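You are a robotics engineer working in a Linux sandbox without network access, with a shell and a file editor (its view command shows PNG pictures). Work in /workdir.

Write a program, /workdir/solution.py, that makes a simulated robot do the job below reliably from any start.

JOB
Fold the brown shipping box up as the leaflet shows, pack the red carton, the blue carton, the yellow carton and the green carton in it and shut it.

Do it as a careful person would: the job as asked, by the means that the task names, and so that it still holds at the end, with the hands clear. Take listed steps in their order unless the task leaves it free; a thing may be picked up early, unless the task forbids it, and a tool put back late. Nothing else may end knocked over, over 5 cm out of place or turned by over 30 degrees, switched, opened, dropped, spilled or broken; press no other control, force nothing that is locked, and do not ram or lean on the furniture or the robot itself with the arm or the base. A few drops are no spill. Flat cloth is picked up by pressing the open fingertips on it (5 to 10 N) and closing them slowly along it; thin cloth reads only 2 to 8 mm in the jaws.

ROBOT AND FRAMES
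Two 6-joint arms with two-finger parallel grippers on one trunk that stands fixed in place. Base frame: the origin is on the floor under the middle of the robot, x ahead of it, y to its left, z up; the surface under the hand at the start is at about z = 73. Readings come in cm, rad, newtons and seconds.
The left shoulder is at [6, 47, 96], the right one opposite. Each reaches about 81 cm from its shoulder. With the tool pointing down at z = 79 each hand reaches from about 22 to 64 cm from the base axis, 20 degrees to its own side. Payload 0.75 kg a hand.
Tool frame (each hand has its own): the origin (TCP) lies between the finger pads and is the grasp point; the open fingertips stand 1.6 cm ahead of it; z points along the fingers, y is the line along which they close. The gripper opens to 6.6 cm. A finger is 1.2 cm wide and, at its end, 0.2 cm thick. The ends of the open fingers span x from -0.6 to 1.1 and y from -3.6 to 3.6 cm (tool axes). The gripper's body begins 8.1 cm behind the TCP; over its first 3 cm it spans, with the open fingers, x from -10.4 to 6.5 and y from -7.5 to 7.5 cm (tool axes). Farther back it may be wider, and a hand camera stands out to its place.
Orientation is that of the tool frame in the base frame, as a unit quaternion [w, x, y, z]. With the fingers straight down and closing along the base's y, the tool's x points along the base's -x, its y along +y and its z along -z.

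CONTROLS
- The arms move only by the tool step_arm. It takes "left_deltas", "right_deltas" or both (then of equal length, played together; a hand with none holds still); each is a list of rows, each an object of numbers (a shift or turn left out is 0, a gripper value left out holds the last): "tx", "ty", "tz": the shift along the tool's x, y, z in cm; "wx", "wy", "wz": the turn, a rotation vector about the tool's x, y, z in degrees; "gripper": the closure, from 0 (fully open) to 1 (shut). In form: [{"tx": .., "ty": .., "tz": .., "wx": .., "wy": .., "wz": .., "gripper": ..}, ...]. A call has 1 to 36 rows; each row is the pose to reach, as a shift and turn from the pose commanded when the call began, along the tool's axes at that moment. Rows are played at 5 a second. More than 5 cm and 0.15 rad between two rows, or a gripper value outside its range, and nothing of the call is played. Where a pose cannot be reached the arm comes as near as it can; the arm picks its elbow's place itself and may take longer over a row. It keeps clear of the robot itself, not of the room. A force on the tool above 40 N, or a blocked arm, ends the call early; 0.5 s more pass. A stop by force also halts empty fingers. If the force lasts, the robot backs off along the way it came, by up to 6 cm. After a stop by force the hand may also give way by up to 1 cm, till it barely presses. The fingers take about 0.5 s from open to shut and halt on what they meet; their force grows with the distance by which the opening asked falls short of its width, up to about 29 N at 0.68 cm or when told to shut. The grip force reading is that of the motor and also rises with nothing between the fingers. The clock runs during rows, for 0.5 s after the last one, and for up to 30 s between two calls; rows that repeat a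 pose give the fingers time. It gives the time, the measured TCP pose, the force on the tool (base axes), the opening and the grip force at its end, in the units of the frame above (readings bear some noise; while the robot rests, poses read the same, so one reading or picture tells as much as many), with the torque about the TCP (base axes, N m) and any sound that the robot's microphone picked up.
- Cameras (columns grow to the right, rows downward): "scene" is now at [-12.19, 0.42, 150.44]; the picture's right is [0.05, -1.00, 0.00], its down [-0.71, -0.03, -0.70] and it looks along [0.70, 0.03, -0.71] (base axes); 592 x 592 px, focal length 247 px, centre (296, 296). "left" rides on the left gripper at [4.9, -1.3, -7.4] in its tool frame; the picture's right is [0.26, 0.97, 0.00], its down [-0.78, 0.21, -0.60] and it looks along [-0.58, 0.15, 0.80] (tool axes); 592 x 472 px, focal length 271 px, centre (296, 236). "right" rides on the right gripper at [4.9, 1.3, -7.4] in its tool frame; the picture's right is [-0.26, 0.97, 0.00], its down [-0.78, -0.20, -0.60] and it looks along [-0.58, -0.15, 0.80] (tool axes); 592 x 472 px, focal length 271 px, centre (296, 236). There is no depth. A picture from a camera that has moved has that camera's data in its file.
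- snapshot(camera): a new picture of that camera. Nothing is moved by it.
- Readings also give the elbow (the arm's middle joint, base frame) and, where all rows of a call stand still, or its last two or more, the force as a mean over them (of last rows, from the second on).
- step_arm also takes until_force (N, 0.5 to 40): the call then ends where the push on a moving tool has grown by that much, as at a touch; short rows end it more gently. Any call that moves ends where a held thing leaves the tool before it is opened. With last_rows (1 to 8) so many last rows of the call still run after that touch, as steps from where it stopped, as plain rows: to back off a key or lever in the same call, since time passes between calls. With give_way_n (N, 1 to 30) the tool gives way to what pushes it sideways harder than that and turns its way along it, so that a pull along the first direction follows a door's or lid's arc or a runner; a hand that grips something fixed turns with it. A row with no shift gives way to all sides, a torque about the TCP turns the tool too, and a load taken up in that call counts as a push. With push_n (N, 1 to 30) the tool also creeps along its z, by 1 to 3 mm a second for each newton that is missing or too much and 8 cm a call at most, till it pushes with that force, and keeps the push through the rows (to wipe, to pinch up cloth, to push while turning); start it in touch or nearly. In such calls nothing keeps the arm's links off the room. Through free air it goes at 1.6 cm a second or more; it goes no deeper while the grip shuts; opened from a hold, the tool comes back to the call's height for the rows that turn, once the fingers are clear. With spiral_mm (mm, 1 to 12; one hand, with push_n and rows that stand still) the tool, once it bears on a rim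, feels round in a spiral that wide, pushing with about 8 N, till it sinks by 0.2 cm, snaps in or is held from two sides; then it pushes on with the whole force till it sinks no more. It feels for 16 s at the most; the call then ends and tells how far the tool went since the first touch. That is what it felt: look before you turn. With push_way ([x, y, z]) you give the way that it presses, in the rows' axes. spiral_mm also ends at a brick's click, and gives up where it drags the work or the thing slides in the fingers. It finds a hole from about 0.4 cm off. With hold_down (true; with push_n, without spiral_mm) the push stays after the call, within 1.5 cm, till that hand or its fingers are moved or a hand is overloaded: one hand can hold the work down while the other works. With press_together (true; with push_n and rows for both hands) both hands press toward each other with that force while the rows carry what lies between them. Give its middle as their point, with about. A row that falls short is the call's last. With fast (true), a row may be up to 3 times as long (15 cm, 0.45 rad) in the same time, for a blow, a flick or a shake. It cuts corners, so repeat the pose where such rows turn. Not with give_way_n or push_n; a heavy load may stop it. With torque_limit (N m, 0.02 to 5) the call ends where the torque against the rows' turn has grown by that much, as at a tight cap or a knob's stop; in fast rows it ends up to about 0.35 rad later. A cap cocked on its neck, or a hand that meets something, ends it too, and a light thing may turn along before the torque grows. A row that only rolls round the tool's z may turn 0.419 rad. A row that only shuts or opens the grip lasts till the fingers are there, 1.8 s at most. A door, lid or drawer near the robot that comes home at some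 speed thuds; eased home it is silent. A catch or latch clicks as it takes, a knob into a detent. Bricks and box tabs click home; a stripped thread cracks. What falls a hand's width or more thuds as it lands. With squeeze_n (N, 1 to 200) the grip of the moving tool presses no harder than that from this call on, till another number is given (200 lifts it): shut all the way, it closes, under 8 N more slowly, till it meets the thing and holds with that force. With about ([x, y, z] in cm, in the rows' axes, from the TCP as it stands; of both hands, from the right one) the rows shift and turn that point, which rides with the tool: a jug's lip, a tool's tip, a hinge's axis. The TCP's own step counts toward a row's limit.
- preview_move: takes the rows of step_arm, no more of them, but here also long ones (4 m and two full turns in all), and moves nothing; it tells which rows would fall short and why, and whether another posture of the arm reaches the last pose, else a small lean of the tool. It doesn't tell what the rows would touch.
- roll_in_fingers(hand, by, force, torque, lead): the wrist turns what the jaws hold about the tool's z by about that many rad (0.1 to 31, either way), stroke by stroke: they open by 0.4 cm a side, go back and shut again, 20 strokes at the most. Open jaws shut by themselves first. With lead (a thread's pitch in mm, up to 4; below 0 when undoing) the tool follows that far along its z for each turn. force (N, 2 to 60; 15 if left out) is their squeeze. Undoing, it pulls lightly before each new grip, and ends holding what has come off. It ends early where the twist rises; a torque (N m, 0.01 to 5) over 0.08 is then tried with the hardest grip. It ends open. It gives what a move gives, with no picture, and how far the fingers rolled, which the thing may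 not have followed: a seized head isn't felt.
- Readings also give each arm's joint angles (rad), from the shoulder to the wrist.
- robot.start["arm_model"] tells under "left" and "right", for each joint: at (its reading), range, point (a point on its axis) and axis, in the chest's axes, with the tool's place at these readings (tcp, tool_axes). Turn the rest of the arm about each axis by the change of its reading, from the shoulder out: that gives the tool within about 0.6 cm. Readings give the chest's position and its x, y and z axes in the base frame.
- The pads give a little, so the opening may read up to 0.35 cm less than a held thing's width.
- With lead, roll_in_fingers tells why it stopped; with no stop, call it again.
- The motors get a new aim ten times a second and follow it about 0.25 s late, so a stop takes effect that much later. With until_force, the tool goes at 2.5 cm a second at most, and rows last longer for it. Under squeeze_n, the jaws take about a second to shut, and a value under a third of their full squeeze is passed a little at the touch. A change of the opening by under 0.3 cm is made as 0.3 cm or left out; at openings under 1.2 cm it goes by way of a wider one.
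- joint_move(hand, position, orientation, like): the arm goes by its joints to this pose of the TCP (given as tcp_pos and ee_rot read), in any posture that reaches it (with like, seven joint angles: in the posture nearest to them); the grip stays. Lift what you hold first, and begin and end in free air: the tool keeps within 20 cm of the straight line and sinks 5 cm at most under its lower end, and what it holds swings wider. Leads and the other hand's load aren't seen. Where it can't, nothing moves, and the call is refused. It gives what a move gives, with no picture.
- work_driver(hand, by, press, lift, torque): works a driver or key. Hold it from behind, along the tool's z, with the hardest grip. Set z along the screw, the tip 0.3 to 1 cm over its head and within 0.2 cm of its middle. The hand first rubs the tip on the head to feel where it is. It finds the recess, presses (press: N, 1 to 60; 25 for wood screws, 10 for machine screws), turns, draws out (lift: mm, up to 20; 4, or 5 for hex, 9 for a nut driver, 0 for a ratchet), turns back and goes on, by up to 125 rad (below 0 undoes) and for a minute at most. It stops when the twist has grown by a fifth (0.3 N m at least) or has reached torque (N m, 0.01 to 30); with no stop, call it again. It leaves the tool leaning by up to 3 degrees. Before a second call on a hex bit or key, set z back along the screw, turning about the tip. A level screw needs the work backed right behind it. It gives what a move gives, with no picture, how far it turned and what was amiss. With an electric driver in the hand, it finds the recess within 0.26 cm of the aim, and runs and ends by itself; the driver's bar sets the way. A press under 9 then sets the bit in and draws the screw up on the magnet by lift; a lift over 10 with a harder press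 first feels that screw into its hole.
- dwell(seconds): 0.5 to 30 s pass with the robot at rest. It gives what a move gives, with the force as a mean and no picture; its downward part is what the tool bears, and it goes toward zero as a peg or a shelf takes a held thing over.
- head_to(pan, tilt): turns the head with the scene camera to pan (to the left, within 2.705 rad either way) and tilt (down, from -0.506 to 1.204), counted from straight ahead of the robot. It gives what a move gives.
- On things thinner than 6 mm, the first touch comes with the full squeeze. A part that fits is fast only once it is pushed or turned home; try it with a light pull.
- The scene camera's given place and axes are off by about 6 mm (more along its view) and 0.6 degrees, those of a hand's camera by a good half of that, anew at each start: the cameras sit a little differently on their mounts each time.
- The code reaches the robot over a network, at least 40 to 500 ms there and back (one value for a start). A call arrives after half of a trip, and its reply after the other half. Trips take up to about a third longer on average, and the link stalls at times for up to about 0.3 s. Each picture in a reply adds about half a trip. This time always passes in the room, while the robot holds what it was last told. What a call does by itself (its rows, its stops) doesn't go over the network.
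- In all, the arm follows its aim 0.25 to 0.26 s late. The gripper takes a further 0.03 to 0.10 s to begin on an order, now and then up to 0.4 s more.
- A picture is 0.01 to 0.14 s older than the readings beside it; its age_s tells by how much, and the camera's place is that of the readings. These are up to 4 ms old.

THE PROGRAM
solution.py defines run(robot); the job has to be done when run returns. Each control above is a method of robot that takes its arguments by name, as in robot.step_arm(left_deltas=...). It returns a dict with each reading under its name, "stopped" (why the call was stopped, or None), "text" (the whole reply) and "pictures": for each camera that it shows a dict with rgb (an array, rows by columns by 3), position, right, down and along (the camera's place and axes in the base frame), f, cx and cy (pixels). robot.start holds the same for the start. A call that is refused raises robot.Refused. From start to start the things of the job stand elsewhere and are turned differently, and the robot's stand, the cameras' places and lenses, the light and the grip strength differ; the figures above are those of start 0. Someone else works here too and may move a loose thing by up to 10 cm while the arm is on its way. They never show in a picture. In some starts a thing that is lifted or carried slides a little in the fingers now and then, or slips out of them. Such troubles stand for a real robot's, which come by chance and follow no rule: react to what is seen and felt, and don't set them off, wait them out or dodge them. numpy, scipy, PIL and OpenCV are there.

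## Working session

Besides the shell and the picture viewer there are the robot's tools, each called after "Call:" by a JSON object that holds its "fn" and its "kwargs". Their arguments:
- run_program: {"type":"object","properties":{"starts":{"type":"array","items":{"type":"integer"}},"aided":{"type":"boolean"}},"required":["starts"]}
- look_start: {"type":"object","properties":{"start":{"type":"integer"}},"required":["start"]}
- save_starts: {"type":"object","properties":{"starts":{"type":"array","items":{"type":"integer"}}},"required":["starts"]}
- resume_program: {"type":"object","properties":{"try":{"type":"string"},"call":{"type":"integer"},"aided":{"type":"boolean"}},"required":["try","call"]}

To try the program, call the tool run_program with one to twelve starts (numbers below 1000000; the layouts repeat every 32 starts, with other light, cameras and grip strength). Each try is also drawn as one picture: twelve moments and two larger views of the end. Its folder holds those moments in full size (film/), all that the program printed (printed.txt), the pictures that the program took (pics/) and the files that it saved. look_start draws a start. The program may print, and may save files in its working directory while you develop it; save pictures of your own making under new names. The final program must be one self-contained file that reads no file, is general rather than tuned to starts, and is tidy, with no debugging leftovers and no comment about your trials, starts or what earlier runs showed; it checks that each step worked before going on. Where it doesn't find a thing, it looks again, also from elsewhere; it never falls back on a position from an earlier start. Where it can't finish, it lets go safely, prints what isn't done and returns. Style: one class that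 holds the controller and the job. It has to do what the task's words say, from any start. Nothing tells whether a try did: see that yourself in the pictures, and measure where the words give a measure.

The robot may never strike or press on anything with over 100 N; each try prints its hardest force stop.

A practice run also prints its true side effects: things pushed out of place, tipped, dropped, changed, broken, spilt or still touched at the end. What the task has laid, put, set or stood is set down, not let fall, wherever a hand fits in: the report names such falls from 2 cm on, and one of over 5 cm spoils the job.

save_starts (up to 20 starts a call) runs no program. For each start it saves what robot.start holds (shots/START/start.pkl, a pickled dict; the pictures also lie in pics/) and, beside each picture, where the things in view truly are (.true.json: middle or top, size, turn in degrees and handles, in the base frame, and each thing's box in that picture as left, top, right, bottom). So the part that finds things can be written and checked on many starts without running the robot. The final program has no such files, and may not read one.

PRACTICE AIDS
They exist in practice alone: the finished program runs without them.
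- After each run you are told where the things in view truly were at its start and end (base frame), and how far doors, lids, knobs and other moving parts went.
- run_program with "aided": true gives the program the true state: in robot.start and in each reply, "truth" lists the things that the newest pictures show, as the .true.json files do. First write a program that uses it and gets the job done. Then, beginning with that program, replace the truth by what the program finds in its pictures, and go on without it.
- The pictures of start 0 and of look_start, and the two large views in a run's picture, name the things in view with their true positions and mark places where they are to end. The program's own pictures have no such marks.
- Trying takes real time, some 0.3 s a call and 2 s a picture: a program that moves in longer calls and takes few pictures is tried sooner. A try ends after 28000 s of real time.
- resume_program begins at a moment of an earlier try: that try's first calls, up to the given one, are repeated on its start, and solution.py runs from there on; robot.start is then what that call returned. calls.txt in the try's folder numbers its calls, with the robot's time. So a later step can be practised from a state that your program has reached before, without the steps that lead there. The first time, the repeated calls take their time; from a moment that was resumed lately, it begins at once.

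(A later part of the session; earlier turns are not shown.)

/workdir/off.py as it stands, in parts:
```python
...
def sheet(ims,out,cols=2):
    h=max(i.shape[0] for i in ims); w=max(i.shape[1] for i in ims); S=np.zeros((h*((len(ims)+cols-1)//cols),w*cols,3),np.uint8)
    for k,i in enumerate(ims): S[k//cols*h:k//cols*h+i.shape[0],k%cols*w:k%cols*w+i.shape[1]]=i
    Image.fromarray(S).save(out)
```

View /workdir/ends093.png

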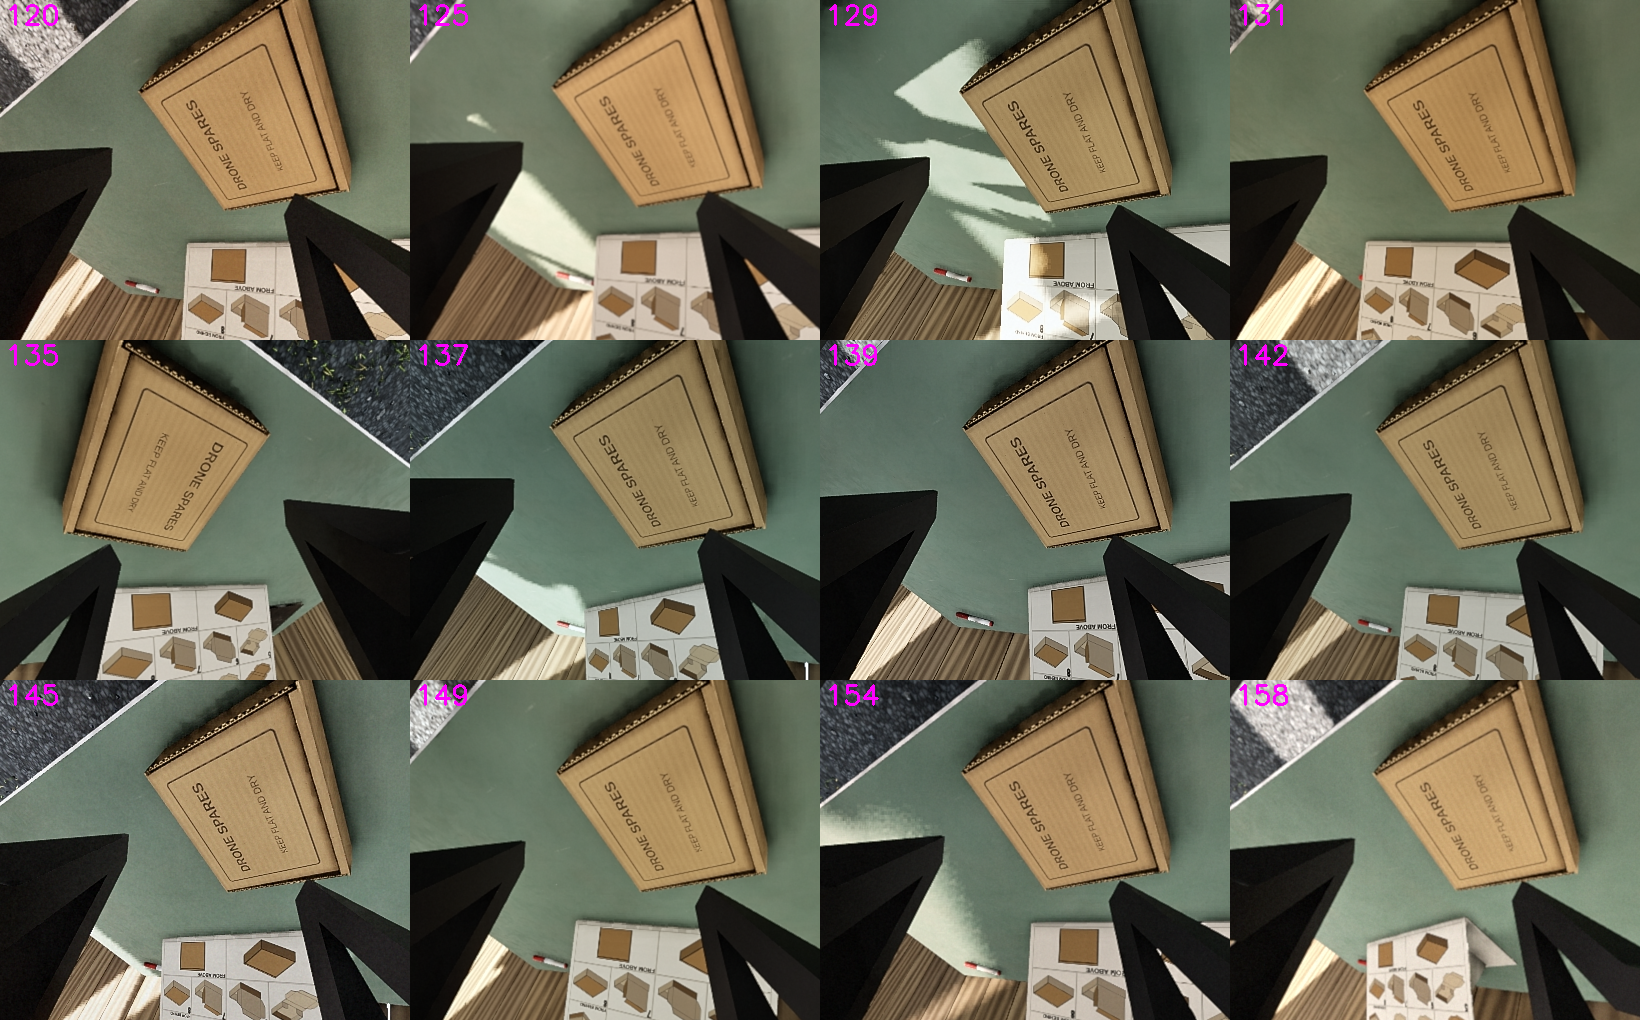

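View /workdir/runs/093_start131/film.png

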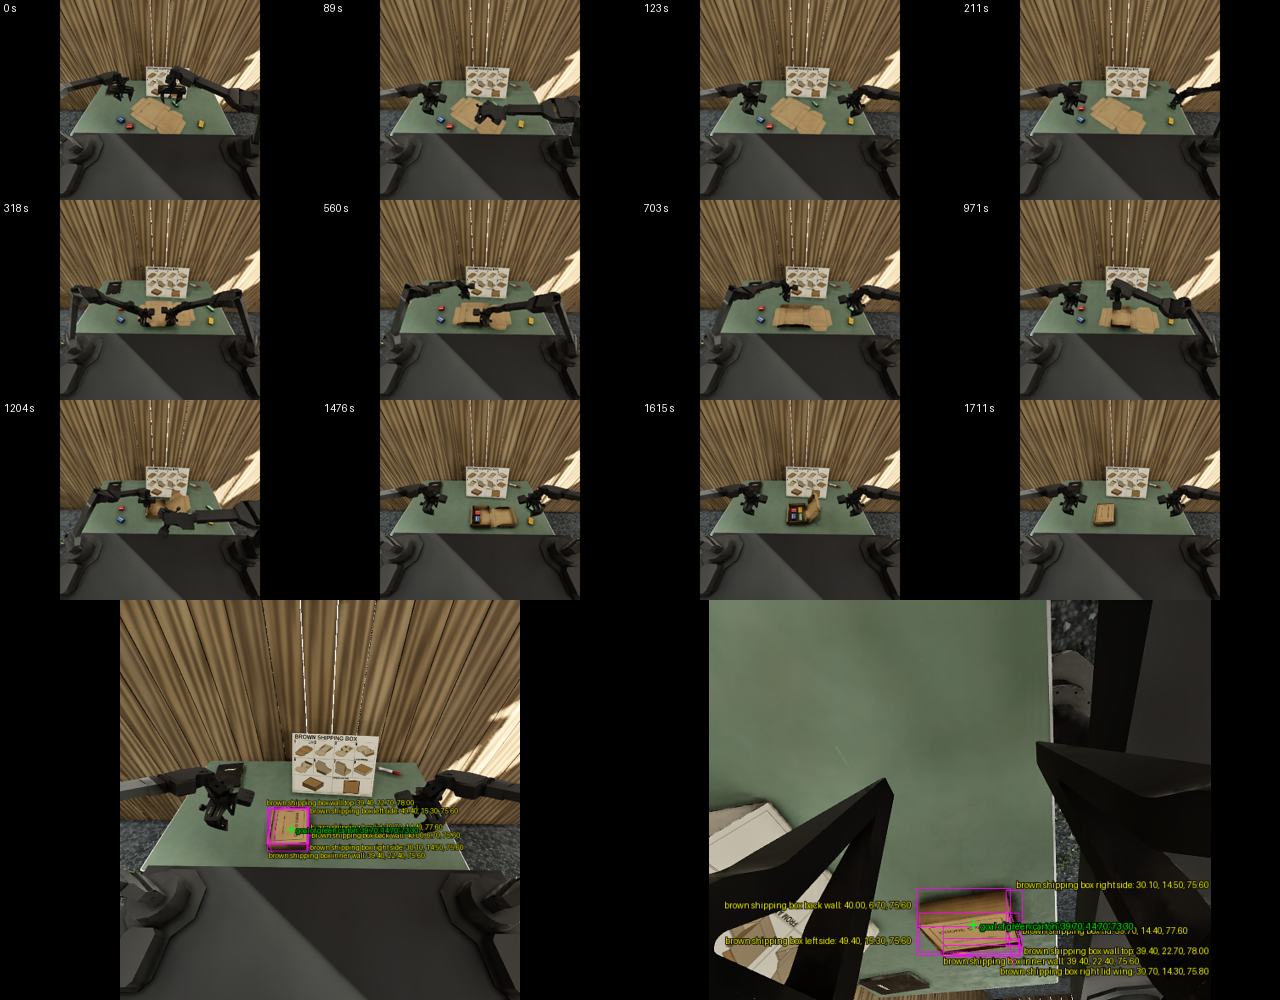

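```bash
cd /workdir; sed -n 1,90p runs/093_start131/calls.txt | cut -c1-200; ls runs/093_start131/pics | head -80 | tr '\n' ' '
```

```text
1 1.0 s joint_move
2 4.3 s step_arm
3 5.4 s joint_move
4 8.7 s step_arm
5 9.1 s snapshot
6 14.4 s step_arm
7 14.8 s snapshot
8 22.7 s step_arm
9 23.0 s snapshot
10 30.9 s step_arm
11 31.3 s snapshot
12 37.4 s step_arm
13 37.8 s snapshot
14 43.9 s step_arm
15 44.3 s snapshot
16 51.5 s step_arm
17 51.8 s snapshot
18 55.4 s step_arm
19 59.7 s step_arm
20 60.1 s snapshot
21 66.1 s step_arm
22 66.5 s snapshot
23 70.4 s step_arm
24 70.8 s snapshot
25 76.3 s step_arm
26 76.6 s snapshot
27 80.7 s step_arm
28 81.0 s snapshot
29 89.2 s step_arm
30 89.5 s snapshot
31 94.7 s step_arm
32 95.0 s snapshot
33 95.8 s snapshot
34 96.5 s snapshot
35 100.9 s step_arm
36 101.2 s snapshot
37 104.1 s step_arm
38 104.4 s snapshot
39 106.0 s step_arm
40 107.8 s step_arm
41 109.9 s step_arm
42 111.2 s step_arm
43 113.7 s step_arm
44 115.2 s step_arm
45 116.6 s step_arm
46 118.5 s step_arm
47 118.9 s snapshot
48 123.1 s step_arm
49 123.4 s snapshot
50 126.4 s step_arm
51 126.8 s snapshot
52 132.0 s step_arm
53 132.3 s snapshot
54 133.9 s step_arm
55 135.8 s step_arm
56 141.6 s step_arm
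57 142.9 s step_arm
58 144.3 s step_arm
59 145.8 s step_arm
60 146.9 s joint_move
61 150.2 s step_arm
62 150.7 s snapshot
63 155.2 s step_arm
64 155.6 s snapshot
65 160.1 s step_arm
66 160.4 s snapshot
67 163.4 s step_arm
68 163.7 s snapshot
69 167.2 s step_arm
70 167.5 s snapshot
71 169.2 s step_arm
72 171.1 s step_arm
73 173.0 s step_arm
74 174.3 s step_arm
75 179.2 s step_arm
76 180.5 s step_arm
77 181.8 s step_arm
78 183.7 s step_arm
79 184.0 s snapshot
80 187.6 s step_arm
81 187.9 s snapshot
82 189.3 s joint_move
83 193.4 s step_arm
84 193.7 s snapshot
85 198.2 s step_arm
86 198.6 s snapshot
87 200.7 s step_arm
88 202.6 s step_arm
89 204.8 s step_arm
90 206.1 s step_arm
000_left.json 000_left.png 000_right.json 000_right.png 000_scene.json 000_scene.png 006_scene.json 006_scene.png 009_left.json 009_left.png 012_left.json 012_left.png 015_left.json 015_left.png 018_left.json 018_left.png 021_left.json 021_left.png 024_left.json 024_left.png 028_right.json 028_right.png 031_right.json 031_right.png 033_right.json 033_right.png 036_right.json 036_right.png 038_right.json 038_right.png 041_right.json 041_right.png 044_scene.json 044_scene.png 045_scene.json 045_scene.png 046_scene.json 046_scene.png 048_right.json 048_right.png 051_right.json 051_right.png 062_right.json 062_right.png 065_scene.json 065_scene.png 067_left.json 067_left.png 070_left.json 070_left.png 081_scene.json 081_scene.png 083_left.json 083_left.png 086_scene.json 086_scene.png 088_left.json 088_left.png 090_left.json 090_left.png 101_left.json 101_left.png 103_scene.json 103_scene.png 106_right.json 106_right.png 109_right.json 109_right.png 119_right.json 119_right.png 124_left.json 124_left.png 127_right.json 127_right.png 137_scene.json 137_scene.png 139_left.json 139_left.png 143_left.json 143_left.png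 
```

```bash
cd /workdir; sed -n 1,560p solution.py
```

```text
"""Folds a flat shipping box up, packs four cartons in it and shuts it.

Lengths are in cm and angles in degrees, but for those of the joints. Poses are given in the box's
frame: its origin is on the table under the middle of the box's floor, X points to the side wall
nearer to the robot, Y to the lid and Z up. The frame is a mirrored one where the lid lies to the
robot's left, so the same moves serve either way. The "fore" hand is the one at the front wall, the
"rear" hand the one at the lid.

One Kalman filter holds the errors of the joint readings and camera mounts, the box's place and the
angle of each crease. It is fed with the outline of the card against the table.
"""
import re
from collections import namedtuple
from contextlib import suppress
from functools import partial
from itertools import cycle
from types import SimpleNamespace

import cv2
import numpy as np
from scipy.optimize import minimize
from scipy.spatial import cKDTree
from scipy.spatial.transform import Rotation

X, Y, Z = np.eye(3)
TABLE = 73.0
HANDS = ("left", "right")
JOINTS = [0, 1, 3, 4, 5, 6]
JAW = 6.6
TIP = np.array([0.43, 0, 1.6])  # middle of the fingers' ends in the tool frame
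TIP_HALF_WIDTH = 0.55
LEAD = np.array([[3, 6.5, 2.5, 3, 4, 3.5], [-3, -5, -12.5, -3, -4, -3.5]]) / 1000  # rad that a joint trails, either way
LEAD_PER_REACH = np.outer([-0.245, -0.83], np.eye(6)[1]) / 1000
STIFFNESS = np.array([200, 270, 270, 60, 75, 40])  # N m per rad

Pose = namedtuple("Pose", "tip tool gap push", defaults=(JAW, np.zeros(3)))
Panel = namedtuple("Panel", "parent hinge out pieces")


def unit(vector):
    return np.asarray(vector) / np.linalg.norm(vector)


def cos_sin(degrees):
    return np.cos(np.radians(degrees)), np.sin(np.radians(degrees))


def bearing(x, y):
    return np.degrees(np.arctan2(y, x))


def turn(vector):
    """The rotation matrix of a rotation vector."""
    angle = np.sqrt(vector @ vector)
    if angle < 1e-12:
        return np.eye(3)
    x, y, z = vector / angle
    skew = np.array([[0, -z, y], [z, 0, -x], [-y, x, 0]])
    return np.eye(3) + np.sin(angle) * skew + (1 - np.cos(angle)) * (skew @ skew)


def about(axis, degrees):
    return turn(unit(axis) * np.radians(degrees))


def spin(start, end):
    """The rotation vector from one set of axes to another, along the first."""
    return Rotation.from_matrix(start.T @ end).as_rotvec()


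def frame(z, x):
    z = unit(z)
    x = unit(x - z * (x @ z))
    return np.column_stack([x, np.cross(z, x), z])


def twist(axis, point):
    return np.concatenate([axis, np.cross(point, axis)], axis=-1)


def posed(point, along, side, style, gap=JAW, push=np.zeros(3)):
    """Fingers that reach along one direction to a point and close across it and the side direction.

    style is (lean, flip): the hand leans toward the side, and has its camera there if flip is 1.
    """
    c, s = cos_sin(style[0])
    tool = frame(along * c - side * s, style[1] * (side * c + along * s))
    return Pose(point - along * TIP_HALF_WIDTH * abs(s), tool, gap, push)


def jaw(hinge, out, side, style, x, z, tilt, gap, down=0, inward=0, squeeze=0, finger=1):
    """Jaws across a crease, the outer (1) or inner (-1) fingertip x outside it and z above it."""
    c, s = cos_sin(tilt)
    point = hinge + out * x + Z * z - finger * (out * c + Z * s) * gap / 2
    return posed(point, out * s - Z * c, side, style, max(0, gap - squeeze), -down * Z - inward * out)


def moved(pose, shift):
    return pose._replace(tip=pose.tip + shift)


def swung(pose, point, axis, degrees):
    rotation = about(axis, degrees)
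    return pose._replace(tip=point + rotation @ (pose.tip - point), tool=rotation @ pose.tool)


def pressed(pose, force):
    return pose._replace(push=-force * Z)


def between(start, end, share):
    tool = start.tool @ turn(share * spin(start.tool, end.tool))
    tip, gap, push = (a + share * (b - a) for a, b in
                      ((start.tip, end.tip), (start.gap, end.gap), (start.push, end.push)))
    return Pose(tip, tool, gap, push)


def shares(pairs, step, swing):
    """Where to divide the lines between pairs of poses so that no part of any is too long."""
    count = max(max(np.linalg.norm(end.tip - start.tip) / step, np.linalg.norm(spin(start.tool, end.tool)) / swing,
                    np.linalg.norm(end.push - start.push) / 5) for start, end in pairs)
    return np.linspace(0, 1, 2 + int(count - 1e-3))[1:]


def styles(*leans, flips=(1, -1)):
    return [(lean, flip) for lean in leans for flip in flips]


def block(x, y, depth):
    spans = [np.linspace(a, b, int(abs(b - a) / 1.6) + 2) for a, b in (x, y, (-depth[0], -depth[1]))]
    grid = np.array(np.meshgrid(*spans)).reshape(3, -1).T
    return grid[((grid == grid.min(0)) | (grid == grid.max(0))).any(1)]


BODY = np.vstack([block((-3.4, 2.6), (-7.5, 7.5), (9, 11.5)), block((-10.8, 2.6), (-3.2, 3.2), (11, 16)),
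                  block((2.6, 6.1), (-3, 3), (8.5, 11.5)), block((-3.7, 2.9), (-3.3, 3.3), (16, 24))])
FINGER = np.array([[i * (TIP_HALF_WIDTH + 0.31 * min(d, 7)), j * (0.2 + 0.38 * min(d, 7)), -d]
                   for d in np.arange(0, 9, 0.8) for i in (-1, 0, 1) for j in (0, 1)])
FINGER_OUTLINE = np.array([[1.12, 1.35, -3], [0.52, 0, 0], [-0.52, 0, 0], [-1.51, 0.26, -3]])


def hull(pose):
    """Points on the outside of a gripper."""
    finger = FINGER + pose.gap / 2 * Y
    return pose.tip + np.vstack([finger, finger * [1, -1, 1], BODY]) @ pose.tool.T


def ground(eye, points):
    """Where the lines of sight through these points meet the table's plane."""
    return eye + (points - eye) * (eye[2] - TABLE) / np.maximum(eye[2] - points[:, 2:], 1)


def is_over_table(points):
    return (abs(points[:, :2] - [46, 0]) < [26, 56]).all(1)


def is_burnt_out(rgb):
    """Where sunlight leaves card and table the same pale colour."""
    return (rgb.sum(-1) > 660) & (rgb[..., 0] - rgb[..., 1] < 10)


def mirrored(outline):
    return [(-x, y) for x, y in outline[::-1]]


def whole(half):
    return half + mirrored(half)


CARD = 0.3
HALF_LENGTH, HALF_WIDTH, WALL, LID, FLAP, WING = 9.65, 8.15, 4.78, 15.3, 3.95, 3.8
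TAB = [(3.5, -17.9), (3.7, -18.25), (6.8, -18.25), (7, -17.9)]
PANELS = {
    "floor": Panel(None, (0, 0), None, [whole([(9.65, -8.15), (9.65, 8.15)])]),
    "front": Panel("floor", (0, -8.15), -Y, [whole([(9.8, -12.95), (9.8, -8.15)])]),
    "top": Panel("front", (0, -12.95), -Y, [whole([(9.3, -13.65), (9.3, -12.95)])]),
    "inner": Panel("top", (0, -13.65), -Y, [whole([(9.05, -17.95), (9.3, -13.65)]), TAB, mirrored(TAB)]),
    "back": Panel("floor", (0, 8.15), Y, [whole([(9.8, 8.15), (9.8, 12.95)])]),
    "lid": Panel("back", (0, 12.95), Y, [whole([(9.2, 12.95), (9.2, 28.25)])]),
    "flap": Panel("lid", (0, 28.25), Y, [whole([(8.6, 28.25), (7.45, 32.2)])]),
    "near wall": Panel("floor", (9.65, 0), X, [[(9.65, -7.8), (14.43, -7.8), (14.43, 7.8), (9.65, 7.8)]]),
    "near front ear": Panel("near wall", (12, -7.8), -Y,
                            [[(10, -7.8), (10, -13.52), (13.2, -13.52), (14.22, -11.55), (14.25, -7.8)]]),
    "near back ear": Panel("near wall", (12, 7.8), Y,
                           [[(14.25, 7.8), (14.25, 11.4), (13.15, 13.35), (10, 13.35), (10, 7.8)]]),
    "near wing": Panel("lid", (9.2, 21.5), X, [[(9.2, 13.3), (9.7, 13.6), (10.6, 14.3), (11.5, 15.3),
                                                (12.3, 16.6), (13, 18.05), (13, 26.1), (9.2, 27.7)]]),
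}
PANELS.update({
    name.replace("near", "far"): Panel(p.parent.replace("near", "far"), (-p.hinge[0], p.hinge[1]),
                                       p.out * [-1, 1, 1], [mirrored(p.pieces[0])])
    for name, p in PANELS.items() if "near" in name})
CREASES = list(PANELS)[1:]
SIDE_WALLS = ("near wall", "far wall")
EARS = ("near front ear", "far front ear", "near back ear", "far back ear")


def panel_frames(angles):
    """For each panel, the rotation and shift that take it from the flat blank to where it stands."""
    frames = {"floor": (np.eye(3), np.zeros(3))}
    for name in CREASES:
        panel = PANELS[name]
        rotation, shift = frames[panel.parent]
        hinge, fold = np.array([*panel.hinge, CARD / 2]), about(np.cross(panel.out, Z), angles[name])
        frames[name] = rotation @ fold, shift + rotation @ (hinge - fold @ hinge)
    return frames


def lineage(name):
    return [name] + lineage(PANELS[name].parent) if name != "floor" else []


def prism(outline, height):
    return np.array([(x, y, z) for z in (0, height) for x, y in outline], float)


CARTONS = {"red": (4.4, 4.4, 2.4), "blue": (5.6, 3.8, 2.4), "yellow": (6.0, 3.4, 1.8), "green": (7.8, 2.8, 2.2)}
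WALL_LEANS = (22, 26, 18, 42, 34, 10, 0, 50)
SLOTS = {"red": (-3.4, 2.6), "blue": (3, 2.8), "yellow": (-4.3, -2.9), "green": (3.5, -3)}  # nearer, to the left
TABLE_COLOUR = np.array([0.85, 1, 0.87])

# Places (x, y, yaw) of the box at which the arms can reach what they work on
FLAT_SPOT = np.array([42.5, 3, 180])
WALL_SPOT = np.array([39, 6.5, 180])
EAR_SPOT = np.array([37.3, 0.6, 177])
FRONT_SPOT = np.array([39, 2, 178])
LID_SPOT = np.array([40, 9, 176])
FOLD_SPOTS = {"far wing": np.array([40, 6, 155]), "near wing": np.array([46, 5, 180]), "flap": np.array([40, 4, 182])}
SWEEP_SPOT = np.array([40, 4, 182])
PACK_SPOT = np.array([37.5, 0.5, 180])
SHUT_SPOT = np.array([39.7, 14.7, 183])

# Where each unknown stands in the filter's state
OFFSET = {"left": slice(0, 6), "right": slice(6, 12)}
MOUNT = {"left": slice(12, 18), "right": slice(18, 24), "scene": slice(24, 30)}
JITTER = slice(30, 36)
PLACE = slice(36, 39)
ANGLE = {name: 39 + k for k, name in enumerate(CREASES)}
FIRST_DOUBT = np.array([0.05] * 12 + ([0.25, 0.25, 0.45] + [0.005] * 3) * 2 + [0.5, 0.5, 0.9] + [0.01] * 3
                       + [0.04] * 3 + [0.0015] * 3 + [20, 20, 50] + [0.3] * len(CREASES))


class BoxPacker:
    """The controller and the job."""

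    def __init__(self, robot):
        self.robot = robot
        self.reading = robot.start
        self.state = np.zeros(len(FIRST_DOUBT))
        self.spread = np.diag(FIRST_DOUBT ** 2)
        self.mirror, self.fore, self.rear = 1, "left", "right"
        self.model = {hand: self.arm_model(hand) for hand in HANDS}
        self.sent = {hand: self.read_pose(hand) for hand in HANDS}
        self.aim = {hand: self.joints(hand) for hand in HANDS}
        self.gap = {hand: self.width(hand) for hand in HANDS}
        self.push = {hand: np.zeros(3) for hand in HANDS}
        self.heading = {hand: np.zeros(6) for hand in HANDS}
        self.adrift = set(HANDS)
        self.mount = {hand: self.camera_mount(hand) for hand in HANDS}
        self.balance = {name: self.white_balance(picture) for name, picture in robot.start["pictures"].items()}
        self.holding = {}
        self.cartons = {}
        self.failed_holds = []
        self.clicks = 0
        self.locked = ()

    # Readings and frames

    def ask(self, control, **arguments):
        """Calls one of the robot's controls, and counts the clicks that it heard."""
        reply = getattr(self.robot, control)(**arguments)
        self.clicks += sum(line.count("click") for line in re.findall(r"heard:.*", reply["text"]))
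        return reply

    def read_pose(self, hand):
        w, x, y, z = self.reading[hand + "_ee_rot"]
        return np.array(self.reading[hand + "_tcp_pos"]), Rotation.from_quat([x, y, z, w]).as_matrix()

    def joints(self, hand):
        return np.array(self.reading[hand + "_joint angles"])[JOINTS]

    def width(self, hand):
        return self.reading[hand + "_gripper_width"]

    def other(self, hand):
        return HANDS[hand == "left"]

    def own_side(self, hand):
        return -Y if hand == self.fore else Y

    def angle(self, name):
        return self.state[ANGLE[name]]

    def angles(self, **changed):
        return {name: self.angle(name) for name in CREASES} | changed

    def box_frame(self, place=None):
        """Origin and axes of the box's frame; a place is (x, y, yaw) as if the lid lay to the right."""
        x, y, yaw = self.state[PLACE] if place is None else place
        return np.array([x, self.mirror * y, TABLE]), about(Z, yaw) * [[1], [self.mirror], [1]]

    def to_base(self, pose, place=None):
        origin, axes = self.box_frame(place)
        return Pose(origin + axes @ pose.tip, axes @ pose.tool * [1, self.mirror, 1], pose.gap, axes @ pose.push)

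    def to_box(self, pose):
        origin, axes = self.box_frame()
        return Pose((pose.tip - origin) @ axes, axes.T @ pose.tool * [1, self.mirror, 1], pose.gap, pose.push @ axes)

    def aimed(self, hand):
        tip, tool = self.forward(hand, self.aim[hand] + self.state[OFFSET[hand]])[:2]
        return self.to_box(Pose(tip, tool, self.gap[hand], self.push[hand]))

    def reached(self, hand):
        tip, tool = self.forward(hand, self.joints(hand) + self.state[OFFSET[hand]])[:2]
        return self.to_box(Pose(tip, tool, self.width(hand)))

    # Kinematics, in the base frame

    def arm_model(self, hand):
        given, chest = self.robot.start["arm_model"][hand], np.array(self.robot.start["chest position"])
        tool = Rotation.from_matrix(np.array(given["tool_axes"]).T).as_matrix()
        return SimpleNamespace(
            at=np.array(given["at"])[JOINTS], range=np.array(given["range"])[JOINTS],
            points=np.array(given["point"])[JOINTS] + chest, axes=[unit(given["axis"][j]) for j in JOINTS],
            tip=np.array(given["tcp"]) + chest + tool @ TIP, tool=tool)

    def forward(self, hand, q):
        """The fingertips' place, the tool's axes and the Jacobian."""
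        model, rotation, shift, axes, points = self.model[hand], np.eye(3), np.zeros(3), [], []
        for axis, point, angle in zip(model.axes, model.points, q - model.at):
            axes.append(rotation @ axis)
            points.append(rotation @ point + shift)
            rotation = rotation @ turn(axis * angle)
            shift = points[-1] - rotation @ point
        tip = rotation @ model.tip + shift
        return tip, rotation @ model.tool, np.hstack([np.cross(axes, tip - np.array(points)), axes]).T

    def limits(self, hand):
        low, high = (self.model[hand].range + self.state[OFFSET[hand], None] + [0.04, -0.04]).T
        low[2], low[4] = 0.25, 0.05  # off the straight elbow and the straight wrist
        return low, high

    def inverse(self, hand, pose, q):
        """Joint angles near q for a pose, and their slack, which is below 0 where it is out of reach."""
        low, high = self.limits(hand)
        weight = np.array([1, 1, 1, 10, 10, 10])
        for _ in range(30):
            tip, tool, jacobian = self.forward(hand, q)
            error = np.concatenate([pose.tip - tip, tool @ spin(tool, pose.tool)]) * weight
            if np.linalg.norm(error) < 0.01:
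                return q, min((q - low).min(), (high - q).min())
            jacobian = jacobian * weight[:, None]
            step = np.linalg.solve(jacobian.T @ jacobian + 0.1 * np.eye(6), jacobian.T @ error)
            q = np.clip(q + step * min(1, 0.4 / abs(step).max()), low, high)
        return q, -np.linalg.norm(error)

    def posture(self, hand, pose):
        model, found = self.model[hand], []
        wrist, home = pose.tip - 21 * pose.tool[:, 2] - model.points[0], model.points[4] - model.points[0]
        waist = model.at[0] + np.radians(bearing(*wrist[:2]) - bearing(*home[:2])) * model.axes[0][2]
        for forearm in (0, 1.3, -1.3):
            q = np.array([waist, 0.7, 1.4, forearm, 1.0, 0])
            x = self.forward(hand, q)[1].T @ pose.tool[:, 0]
            q[5] = np.arctan2(x[1], x[0]) * np.sign(model.axes[5] @ model.tool[:, 2])
            found.append(self.inverse(hand, pose, q))
            if found[-1][1] >= 0:
                break
        return max(found, key=lambda result: result[1])

    def trunk_gap(self, hand, q, gap):
        """How far the gripper keeps from the trunk and the arm's foot, by the readings that the robot goes by."""
        points = hull(Pose(*self.forward(hand, q - self.state[OFFSET[hand]])[:2], gap))
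        foot = np.linalg.norm(points - [*self.model[hand].points[0][:2], 86], axis=1) - 10.5
        return min(np.maximum(points[:, 0] - 18, points[:, 2] - 83.2).min(), foot.min())

    # Moving

    def room(self, hand, way, neighbour=None):
        """The least slack along a way: in the joints, and to the trunk, the table and the other hand."""
        way = [self.to_base(pose) for pose in way]
        others = cKDTree(hull(self.to_base(neighbour or self.aimed(self.other(hand)))))
        q, least = self.posture(hand, way[0])
        for start, end in zip(way[:1] + way, way):
            for share in shares([(pressed(start, 0), pressed(end, 0))], 4, 0.2):
                if least < 0:
                    return least
                pose = between(start, end, share)
                q, slack = self.inverse(hand, pose, q)
                points = hull(pose)
                least = min(least, slack, self.trunk_gap(hand, q, pose.gap) / 3,
                            (points[-len(BODY):, 2].min() - TABLE) / 3,
                            (others.query(points, distance_upper_bound=6)[0].min() - 1.5) / 8)
        return least

    def choose(self, hand, way, options, enough=0.2, neighbour=None):
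        """The first option whose way leaves enough room, else the roomiest."""
        rooms = []
        for option in options:
            rooms.append(self.room(hand, way(option), neighbour))
            if rooms[-1] > enough:
                break
        if max(rooms) < 0:
            raise RuntimeError(f"the {hand} hand has no room")
        return options[int(np.argmax(rooms))]

    def move(self, ways, step=2.2, swing=0.1, **options):
        """Takes each hand in straight lines through its poses, both in step."""
        last = {hand: self.aimed(hand) for hand in ways}
        q = {hand: self.aim[hand] + self.state[OFFSET[hand]] for hand in ways}
        rows = {hand: [] for hand in ways}
        for k in range(max(map(len, ways.values()))):
            goal = {hand: way[min(k, len(way) - 1)] for hand, way in ways.items()}
            for share in shares([(last[hand], goal[hand]) for hand in ways], step, swing):
                for hand in ways:
                    pose = self.to_base(between(last[hand], goal[hand], share))
                    q[hand], slack = self.inverse(hand, pose, q[hand])
                    if slack < -0.4:
                        raise RuntimeError(f"the {hand} hand cannot reach that far")
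                    rows[hand].append((q[hand], 0 if goal[hand].gap == 0 and pose.gap < 0.8 else pose.gap, pose.push))
            last = goal
        self.play(rows, **options)

    def go(self, hand, *way, **options):
        self.move({hand: list(way)}, **options)

    def command(self, hand, q, gap, push):
        """The TCP pose to ask for: ahead of the joints' friction, and as far beyond as the push needs."""
        aim = q - self.state[OFFSET[hand]]
        self.heading[hand] = np.clip(self.heading[hand] + (aim - self.aim[hand]) / 0.002, -1, 1)
        self.aim[hand], self.gap[hand], self.push[hand] = aim, gap, push
        tip, tool, jacobian = self.forward(hand, q)
        reach = np.hypot(*(tip - 15 * tool[:, 2] - self.model[hand].points[0])[:2])
        rising, falling = LEAD + LEAD_PER_REACH * reach
        lead = (rising + falling + self.heading[hand] * (rising - falling)) / 2
        bend = push @ jacobian[:3] / 100 / STIFFNESS
        tip, tool = self.forward(hand, aim + lead + bend)[:2]
        return Pose(tip - tool @ TIP, tool, gap)

    def delta(self, hand, pose):
        place, tool = self.sent[hand]
        closure = np.clip(round(20 - 20 * pose.gap / JAW) / 20, 0, 1)
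        values = [*(pose.tip - place) @ tool, *np.degrees(spin(tool, pose.tool)), closure]
        return dict(zip(("tx", "ty", "tz", "wx", "wy", "wz", "gripper"), map(float, values)))

    def play(self, rows, **options):
        """Sends rows of (joint angles, gap, push). Card that slips out of the jaws is no reason to stop."""
        queue, last = {hand: [] for hand in rows}, {hand: Pose(*self.sent[hand]) for hand in rows}
        for step in zip(*rows.values()):
            goal = {hand: self.command(hand, *row) for hand, row in zip(rows, step)}
            limits = (14, 0.42) if "fast" in options else (4.8, 0.14)
            for share in shares([(last[hand], goal[hand]) for hand in rows], *limits):
                for hand in rows:
                    queue[hand].append(between(last[hand], goal[hand], share)._replace(gap=goal[hand].gap))
            last = goal
        while any(queue.values()):
            deltas = {hand + "_deltas": [self.delta(hand, pose) for pose in way[:36]] for hand, way in queue.items()}
            try:
                self.reading = self.ask("step_arm", **deltas, **options)
            except self.robot.Refused as refusal:
                self.halt(f"a move was refused: {refusal}")
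            stop = self.reading["stopped"] or ""
            shortfalls = re.findall(r"short by ([\d.]+) cm and ([\d.]+) rad", self.reading["text"])
            if stop or shortfalls:
                self.adrift = set(HANDS)
            if "left the tool" in stop:
                done, count = int(re.search(r"row (\d+)", stop).group(1)) - 1, max(map(len, queue.values()))
                for hand in HANDS:
                    rest = queue.get(hand, [Pose(*self.sent[hand], self.gap[hand])] * count)[done:]
                    self.sent[hand] = self.read_pose(hand)
                    queue[hand] = [between(Pose(*self.sent[hand], rest[0].gap), rest[0], 0.5)] + rest
            elif stop:
                self.sent = {hand: self.read_pose(hand) for hand in HANDS}
                self.halt(stop)
            else:
                self.sent.update({hand: way[:36][-1][:2] for hand, way in queue.items()})
                queue = {hand: way[36:] for hand, way in queue.items()}
                if any(float(shift) > 1.2 or float(angle) > 0.15 for shift, angle in shortfalls):
                    self.halt("a pose was out of reach")

    def halt(self, reason):
        for hand in HANDS:
            self.aim[hand], self.push[hand], self.heading[hand] = self.joints(hand), np.zeros(3), np.zeros(6)
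        raise RuntimeError(reason)

    def anchor(self, hand):
        """Rows count from the commanded pose, which a stop leaves uncertain; a joint move sets it anew."""
        if hand in self.adrift:
            place, tool = self.sent[hand]
            with suppress(self.robot.Refused):
                self.reading = self.ask(
                    "joint_move", hand=hand, position=place.tolist(), like=list(self.reading[hand + "_joint angles"]),
                    orientation=np.roll(Rotation.from_matrix(tool).as_quat(), 1).tolist())
                self.adrift.remove(hand)

    def wait(self, seconds):
        self.reading = self.ask("dwell", seconds=seconds)

    def arc(self, hand, start, end):
        """Rows that go by the joints from one pose to another, and not below the line between them."""
        start, end = self.to_base(start), self.to_base(end)
        first, reach = self.inverse(hand, start, self.aim[hand] + self.state[OFFSET[hand]])
        final, slack = self.posture(hand, end)
        if min(reach, slack) < -0.2:
            return []
        rows, last = [], start
        for share in np.linspace(0, 1, 161)[1:]:
            q, line = first + share * (final - first), between(start, end, share)
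            pose = Pose(*self.forward(hand, q)[:2])
            if (share == 1 or np.linalg.norm(pose.tip - last.tip) > 3.5
                    or np.linalg.norm(spin(last.tool, pose.tool)) > 0.14):
                last = pose
                q = self.inverse(hand, moved(pose, max(0, line.tip[2] - pose.tip[2]) * Z), q)[0]
                rows.append((q, line.gap, np.zeros(3)))
        return rows

    def card_points(self):
        origin, axes = self.box_frame()
        points = []
        for name, (rotation, shift) in panel_frames(self.angles()).items():
            corners = prism(PANELS[name].pieces[0], CARD)
            (x0, y0, _), (x1, y1, _) = corners.min(0), corners.max(0)
            points.append(block((x0, x1), (y0, y1), (0, -CARD)) @ rotation.T + shift)
        return origin + np.vstack(points) @ axes.T

    def travel(self, hand, goal):
        """Goes through free air to a pose, on the lowest level that clears the box and the other hand."""
        obstacles = cKDTree(np.vstack([self.card_points(), hull(self.to_base(self.aimed(self.other(hand))))]))

        def clearance(q, gap, _):
            points = hull(Pose(*self.forward(hand, q)[:2], gap))
            return min(obstacles.query(points, distance_upper_bound=5)[0].min(), self.trunk_gap(hand, q, gap) + 1.5,
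                       points[-len(BODY):, 2].min() - TABLE, 2.5)

        here, routes = pressed(self.aimed(hand), 0), []
        for level in (8, 12, 17, 23, 29):
            start, end = (moved(pose, max(0, level - pose.tip[2]) * Z) for pose in (here, goal))
            rows = self.arc(hand, start, end)
            if rows:
                routes.append((min(clearance(*row) for row in rows), start, rows))
                if routes[-1][0] >= 2.5:
                    break
        if not routes:
            raise RuntimeError(f"the {hand} hand finds no way")
        _, start, rows = max(routes, key=lambda route: route[0])
        if start.tip[2] > here.tip[2] + 0.5:
            self.go(hand, start)
        self.anchor(hand)
        self.play({hand: rows + rows[-1:]}, squeeze_n=200, fast=True)
        if np.linalg.norm(self.aimed(hand).tip - goal.tip) > 0.1:
            self.go(hand, goal)

    def park(self, hand):
        left = 1 if hand == "left" else -1
        goal = self.to_box(Pose(np.array([30, 33 * left, TABLE + 19]), frame(-Z, left * Y)))
        if np.linalg.norm(self.aimed(hand).tip - goal.tip) > 3:
            self.travel(hand, goal)

    # Pictures
```

```bash
cd /workdir; grep -n "    def " solution.py | sed -n '48,200p' | awk '{printf "%s %s; ", $1,$3}'; echo; sed -n '/def make_room/,$p' solution.py | head -10; sed -n 1440,1660p solution.py
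```

```text
692: edges(self,; 703: conflict(self,; 709: match(self,; 737: accept(self,; 742: loosen(self,; 747: expect(self,; 752: match_fingers(self,; 760: match_box(self,; 765: search(self,; 774: shadow(corners):; 788: scan(self,; 802: viewing(self,; 808: take_view(self,; 816: is_sound(fit):; 819: match_creases(self,; 828: measure(self,; 848: observe(self,; 851: survey(self,; 868: gauge_wall(self,; 879: approach(self,; 893: find_blank(self,; 906: look_round(self,; 923: calibrate(self):; 942: blobs(shot,; 966: spot_carton(self,; 975: mismatch(place,; 991: note_cartons(self,; 998: find_cartons(self,; 1012: until(self,; 1029: recover(self,; 1035: release(self,; 1045: let_go(self,; 1053: hold_down(self,; 1055: way(style):; 1064: grip_wall(self,; 1066: way(style):; 1074: grip_near_wall(self,; 1078: hold_front(self,; 1088: is_at(self,; 1092: carried(self,; 1095: slide(self,; 1103: drag(self,; 1105: way(hand,; 1125: carry(self,; 1130: bring(self,; 1132: step():; 1148: bite_path(length,; 1157: jaws(angle):; 1172: bite(self,; 1177: inner(option,; 1181: way(option):; 1211: pinch(self,; 1216: inner(*rest,; 1231: start_near_wall(self,; 1233: at(style,; 1236: way(style):; 1246: start_far_wall(self):; 1248: heaved(grip,; 1252: way(style):; 1269: ease_wall(self,; 1278: raise_side_wall(self,; 1279: step():; 1295: twist_ear(self,; 1300: at(style,; 1306: way(style):; 1327: fork_up(self,; 1336: at(style,; 1340: way(style):; 1344: tipped(share):; 1360: crease_front(self):; 1370: roll_front(self):; 1377: rolling(style,; 1384: way(style):; 1394: clamp(tilt,; 1416: expect_front(self,; 1420: seat_tabs(self):; 1428: press_front(self):; 1430: way(style):; 1436: close_front(self):; 1437: step():; 1458: by_faces(self,; 1469: slope(self):; 1473: survey_lid(self,; 1476: lift_lid(self):; 1484: fold_in_air(self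,; 1486: wing(style):; 1491: flap(style):; 1511: overfold_wing(self,; 1523: carton_grip(self,; 1528: move_carton(self,; 1533: height(place):; 1536: way(option):; 1569: is_aside(self,; 1574: free_place(self,; 1585: bare_share(shot,; 1590: cost(place):; 1599: set_aside(self,; 1605: make_room(self):; 1611: is_packed(self,; 1617: pack(self):; 1619: put_in(name):; 1629: all_packed():; 1636: pack_all():; 1648: on_lid(self,; 1652: stand_lid_up(self):; 1654: finger(style,; 1659: sweep(style):; 1665: hold(style):; 1687: gauge_lid(self):; 1696: tuck_lid(self):; 1698: corner(style,; 1703: tucking(style,; 1709: way(style):; 1717: backstop(style,; 1748: fold_side_walls(self):; 1752: fold_ears(self):; 1756: fold_lid_panels(self):; 1764: shut(self):; 1768: stages(self):; 1774: work(self):; 
    def make_room(self):
        self.find_cartons(CARTONS)
        for name in sorted(CARTONS, key=lambda name: -abs(self.cartons[name][1])):
            self.until(f"moving the {name} carton aside", lambda: self.is_aside(self.cartons[name]),
                       partial(self.set_aside, name), tries=5)

    def is_packed(self, name):
        """Whether the carton lies in the box, clear of the wings and the flap."""
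        (origin, axes), (length, width, _), (x, y, yaw) = self.box_frame(), CARTONS[name], self.cartons[name]
        corners = prism(whole([(length / 2, -width / 2), (length / 2, width / 2)]), 0) @ about(Z, yaw).T
            if self.angle("front") > 80:
                self.hold_front(self.state[PLACE].copy())
            else:
                if self.angle("top") > 60:
                    self.expect_front(self.angle("front"), 51, 63)
                self.roll_front()
            self.seat_tabs()
            self.press_front()
            self.expect_front(90, 88, 92)
            self.survey(self.fore, "front")

        self.until("rolling the front wall", lambda: self.angle("front") > 82 and self.clicks, step, "front", tries=7)
        self.locked = (*SIDE_WALLS, *EARS, "front", "top", "inner")
        for name in self.locked:
            self.expect(name, 89.5, 0.4)

    # The lid's wings and flap

    def by_faces(self, name, along, style, angle, gap=0, aside=0, away=0, **changed):
        """Jaws astride a panel of the lid that stands at an angle, their tips close to its crease."""
        panel = PANELS[name]
        rotation, shift = panel_frames(self.angles(**changed))["lid"]
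        axis, (c, s) = abs(np.cross(panel.out, Z)), cos_sin(angle)
        rising, inward = panel.out * c + Z * s, Z * c - panel.out * s
        hinge = [*panel.hinge, CARD / 2] + along * axis
        point = hinge + (0.4 if gap > 4 else 0.6) * rising - (gap / 2 - aside) * inward
        pose = posed(shift + rotation @ point, -rotation @ rising, rotation @ axis, style, gap)
        return moved(pose, -away * pose.tool[:, 2])

    def slope(self):
        """The angle between the lid and the table."""
        return self.angle("back") + self.angle("lid")

    def survey_lid(self, *creases):
        self.survey(self.rear, "back", "lid", *creases, y=15)

    def lift_lid(self):
        """Creases the back wall, so that the lid stays off the table."""
        self.hold_front(LID_SPOT)
        self.survey_lid()
        self.fork_up(self.rear, np.array([0, HALF_WIDTH, CARD / 2]), 24.05, -8.3, 6, 2, 90, 25)
        self.expect("back", 26)
        self.survey_lid()

    def fold_in_air(self, name):
        """Folds a wing or the flap of the raised lid by its faces."""
        def wing(style):
            at, start = partial(self.by_faces, name, 2.5, style), self.angle(name) + 40
            return [at(start, 4.6, 0.3, 5), at(start, 4.6, 0.3), *map(at, np.linspace(start, 133, 6)), at(133), at(108),
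                    at(85), at(85, 2.5, 1.2), at(85, 2.5, 1.2, 6)]

        def flap(style):
            at, start = partial(self.by_faces, name, 0, style), self.angle(name) + 42
            return [at(start, 4.6, 0.3, 5), at(start, 4.6, 0.3), at(start),
                    *(at(*rest, back=slope, lid=0) for slope, *rest in (
                        (8, 70), (3, 100), *[(2, 141)] * 4, (15, 110), (28, 68), (28, 68, 3, 1.5),
                        (28, 68, 3, 1.5, 6)))]

        if self.slope() < 16:
            self.lift_lid()
        self.hold_front(FOLD_SPOTS[name])
        self.survey_lid()
        way, options = (flap, styles(0, 15, 30, -15)) if name == "flap" else (wing, styles(30, 40, 20))
        poses = way(self.approach(self.rear, way, options))
        self.go(self.rear, *poses[:2])
        self.go(self.rear, poses[2], poses[2], step=0.5)
        self.expect(name, 65)
        self.go(self.rear, *poses[3:-1], step=1.2, swing=0.08)
        self.go(self.rear, poses[-1])
        self.survey_lid(name)

    def overfold_wing(self, name):
        """Bites a wing flat onto the lid, after which it leans inward enough to pass the side wall."""
        self.hold_front(SWEEP_SPOT)
        self.survey_lid()
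        self.bite(self.rear, name, 0, WING, 166)
        self.expect(name, 94, 2)
        self.expect("back", 0, 2)
        self.expect("lid", 0, 2)
        self.survey_lid(name)

    # The cartons

    def carton_grip(self, hold, place, up=0, gap=0):
        """The grip on a carton at (x, y, yaw) in the base frame; hold is (turn from its long side, lean, flip)."""
        side = about(Z, place[2] + hold[0])[:, 0]
        return self.to_box(posed(np.array([*place[:2], TABLE + 0.8 + up]), -Z, side, hold[1:], gap))

    def move_carton(self, name, goal, yaws, holds, floor=0):
        """Carries a carton, as low as the card allows, to (x, y) in the base frame and one of the yaws."""
        (length, width, thickness), before = CARTONS[name], self.cartons[name]
        hand, card = HANDS[int(before[1] < 0)], self.card_points() - TABLE * Z

        def height(place):
            return card[np.linalg.norm(card[:, :2] - place[:2], axis=1) < length / 2 + 4, 2].max(initial=2.4) + 0.8

        def way(option):
            (hold, yaw), start = option, self.cartons[name]
            end = np.array([*goal, start[2] + (yaw - start[2] + 180) % 360 - 180])
            at, gap = partial(self.carton_grip, hold), JAW if hold[0] else width + 2.2
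            release = width + 0.9 if floor else gap
            places = np.linspace(start, end, 3 + int(abs(end - start)[:2].sum() / 4))
            return [at(start, 9, gap), at(start, 0, gap), at(start), *(at(place, height(place)) for place in places),
                    at(end, floor), at(end, floor, release), at(end, 9, release)]

        options = [(hold, yaw) for hold in sorted(holds, key=self.failed_holds.count) for yaw in yaws]
        option = self.choose(hand, way, options, 0.15)
        self.failed_holds.append(option[0])
        self.travel(hand, way(option)[0])
        seen = self.note_cartons(self.snap(hand), [name], 0.75)
        if not seen or np.linalg.norm((self.cartons[name] - before)[:2]) > 4:
            self.park(hand)
            return self.find_cartons([name])
        poses = way(self.choose(hand, way, options, 0.15))
        self.travel(hand, poses[0])
        self.go(hand, poses[1])
        self.go(hand, poses[2], squeeze_n=16)
        for stretch in (poses[3:4], poses[4:-3], poses[-3:-2]):
            if self.width(hand) > thickness - 0.6:
                self.go(hand, *stretch, step=1.6)
        if self.width(hand) > thickness - 0.6:
            self.go(hand, poses[-2], squeeze_n=200)
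            self.go(hand, poses[-1])
            self.failed_holds.clear()
            if self.note_cartons(self.snap(hand), [name], 0.6):
                return self.park(hand)
        self.let_go(hand)
        self.find_cartons([name])

    def is_aside(self, place, margin=0):
        """Whether a place is out of the area that the folding needs, and in easy reach."""
        x, y = place[:2]
        return not -38 - margin < self.mirror * y < 31 + margin and np.hypot(x - 6, abs(y) - 47) < 52 - margin

    def free_place(self, name):
        """The nearest bit of bare table out of the way, within reach of the hand on a carton's side."""
        shots, here = [self.snap("scene")], self.cartons[name]
        hand, left = HANDS[int(here[1] < 0)], np.sign(here[1])
        target = self.to_box(Pose(np.array([40, 44 * left, TABLE]), np.eye(3))).tip
        self.take_view(hand, target, target + 36 * Z, (X, -X))
        shots.append(self.snap(hand))
        self.note_cartons(shots[-1], CARTONS)
        ring = np.array([radius * about(Z, angle)[:, 0] for radius in (2, 5, 7) for angle in range(0, 360, 30)])
        blank = self.card_points()[:, :2]

        def bare_share(shot, place):
            pixels = self.view(shot, self.state).project(ring + [*place, TABLE])
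            card, rgb = (self.sample(image, pixels, 0 * pixels, np.zeros(1)) for image in (shot.card, shot.rgb))
            return np.mean((card < -0.4) | is_burnt_out(rgb))

        def cost(place):
            bare = max(bare_share(shot, place) for shot in shots)
            crowd = min(np.linalg.norm(other[:2] - place) for key, other in self.cartons.items() if key != name)
            to_card = np.linalg.norm(blank - place, axis=1).min()
            return np.linalg.norm(place - here[:2]) + 200 * (1 - bare) + 20 * max(0, 12 - crowd, 6 - to_card)

        places = [np.array([x, y * left]) for x in range(32, 53, 2) for y in range(34, 56, 2)]
        return min((place for place in places if self.is_aside(place, 3)), key=cost)

    def set_aside(self, name):
        length, width, _ = CARTONS[name]
        turns = (0, 90, 18, -18, 72, 108) if length == width else (0, 18, -18, 32, -32) + (90,) * (length < 6)
        holds = [(degrees, *style) for degrees in turns for style in styles(0, 14, -14, 26, -26, 36, -36, 45, -45)]
        self.move_carton(name, self.free_place(name), self.cartons[name][2] + np.array([0, 50, -50]), holds)

    def make_room(self):
        self.find_cartons(CARTONS)
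        for name in sorted(CARTONS, key=lambda name: -abs(self.cartons[name][1])):
            self.until(f"moving the {name} carton aside", lambda: self.is_aside(self.cartons[name]),
                       partial(self.set_aside, name), tries=5)

    def is_packed(self, name):
        """Whether the carton lies in the box, clear of the wings and the flap."""
        (origin, axes), (length, width, _), (x, y, yaw) = self.box_frame(), CARTONS[name], self.cartons[name]
        corners = prism(whole([(length / 2, -width / 2), (length / 2, width / 2)]), 0) @ about(Z, yaw).T
        return (abs((corners + [x, y, TABLE] - origin) @ axes)[:, :2] < (8.2, 6.2)).all()

    def pack(self):
        """Packs the cartons; one that cannot be packed from where it lies is first set down elsewhere."""
        def put_in(name):
            self.observe("scene")
            self.bring(PACK_SPOT, 2)
            self.let_go(*HANDS)
            (origin, axes), (length, width, _), (x, y) = self.box_frame(), CARTONS[name], SLOTS[name]
            turns = (0, 90) if length == width else (0,)
            holds = [(degrees, *style) for style in styles(0, 12, -12, 24, -24) for degrees in turns]
            yaws = bearing(*axes[:2, 0]) + np.arange(0, 360, 90 if length == width else 180)
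            self.move_carton(name, (origin + axes @ [x, -self.mirror * y, 0])[:2], yaws, holds, CARD)

        def all_packed():
            self.take_view(self.fore, 0 * Z, 34 * Z)
            seen = self.note_cartons(self.snap(self.fore), CARTONS, 0.6)
            self.park(self.fore)
            self.find_cartons(set(CARTONS) - seen)
            return all(map(self.is_packed, CARTONS))

        def pack_all():
            for name in CARTONS:
                steps = cycle((put_in, put_in, put_in, self.set_aside))
                self.until(f"packing the {name} carton", partial(self.is_packed, name), lambda: next(steps)(name),
                           tries=7)

        self.bring(PACK_SPOT)
        self.let_go(*HANDS)
        self.until("packing the cartons", all_packed, pack_all, tries=2)

    # Shutting

    def on_lid(self, panel, y, z, **angles):
        rotation, shift = panel_frames(self.angles(**angles))[panel]
        return rotation @ [0, y, z] + shift

    def stand_lid_up(self):
        """Sweeps the lid over the box with a fingertip, which creases it, and lets it spring back upright."""
        def finger(style, back, lid, reach):
            point = self.on_lid("lid", 12.95 + reach, -0.5, back=back, lid=lid)
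            under = np.array([0, -0.52, -2.04]) * (reach == LID)
            return posed(point + under, np.array([0, -0.67, -0.74]), X, style, 0)

        def sweep(style):
            poses = [finger(style, *station) for station in (
```

```bash
cd /workdir; python3 - <<'E'
from off import *
r='runs/093_start131/pics/'
ims=[]
for n in ['065_scene','067_left','070_left','081_scene','083_left','086_scene','088_left','090_left']:
    im=np.array(Image.open(r+n+'.png').convert('RGB'))
    if 'scene' in n: im=cv2.resize(im[220:410,90:328],(592,472))
    im=im[:472,:592].copy(); cv2.putText(im,n,(5,24),0,.9,(255,0,255),2); ims.append(cv2.resize(im,(444,354)))
sheet(ims,'v.png',4)
E
```

```text
(no output)
```

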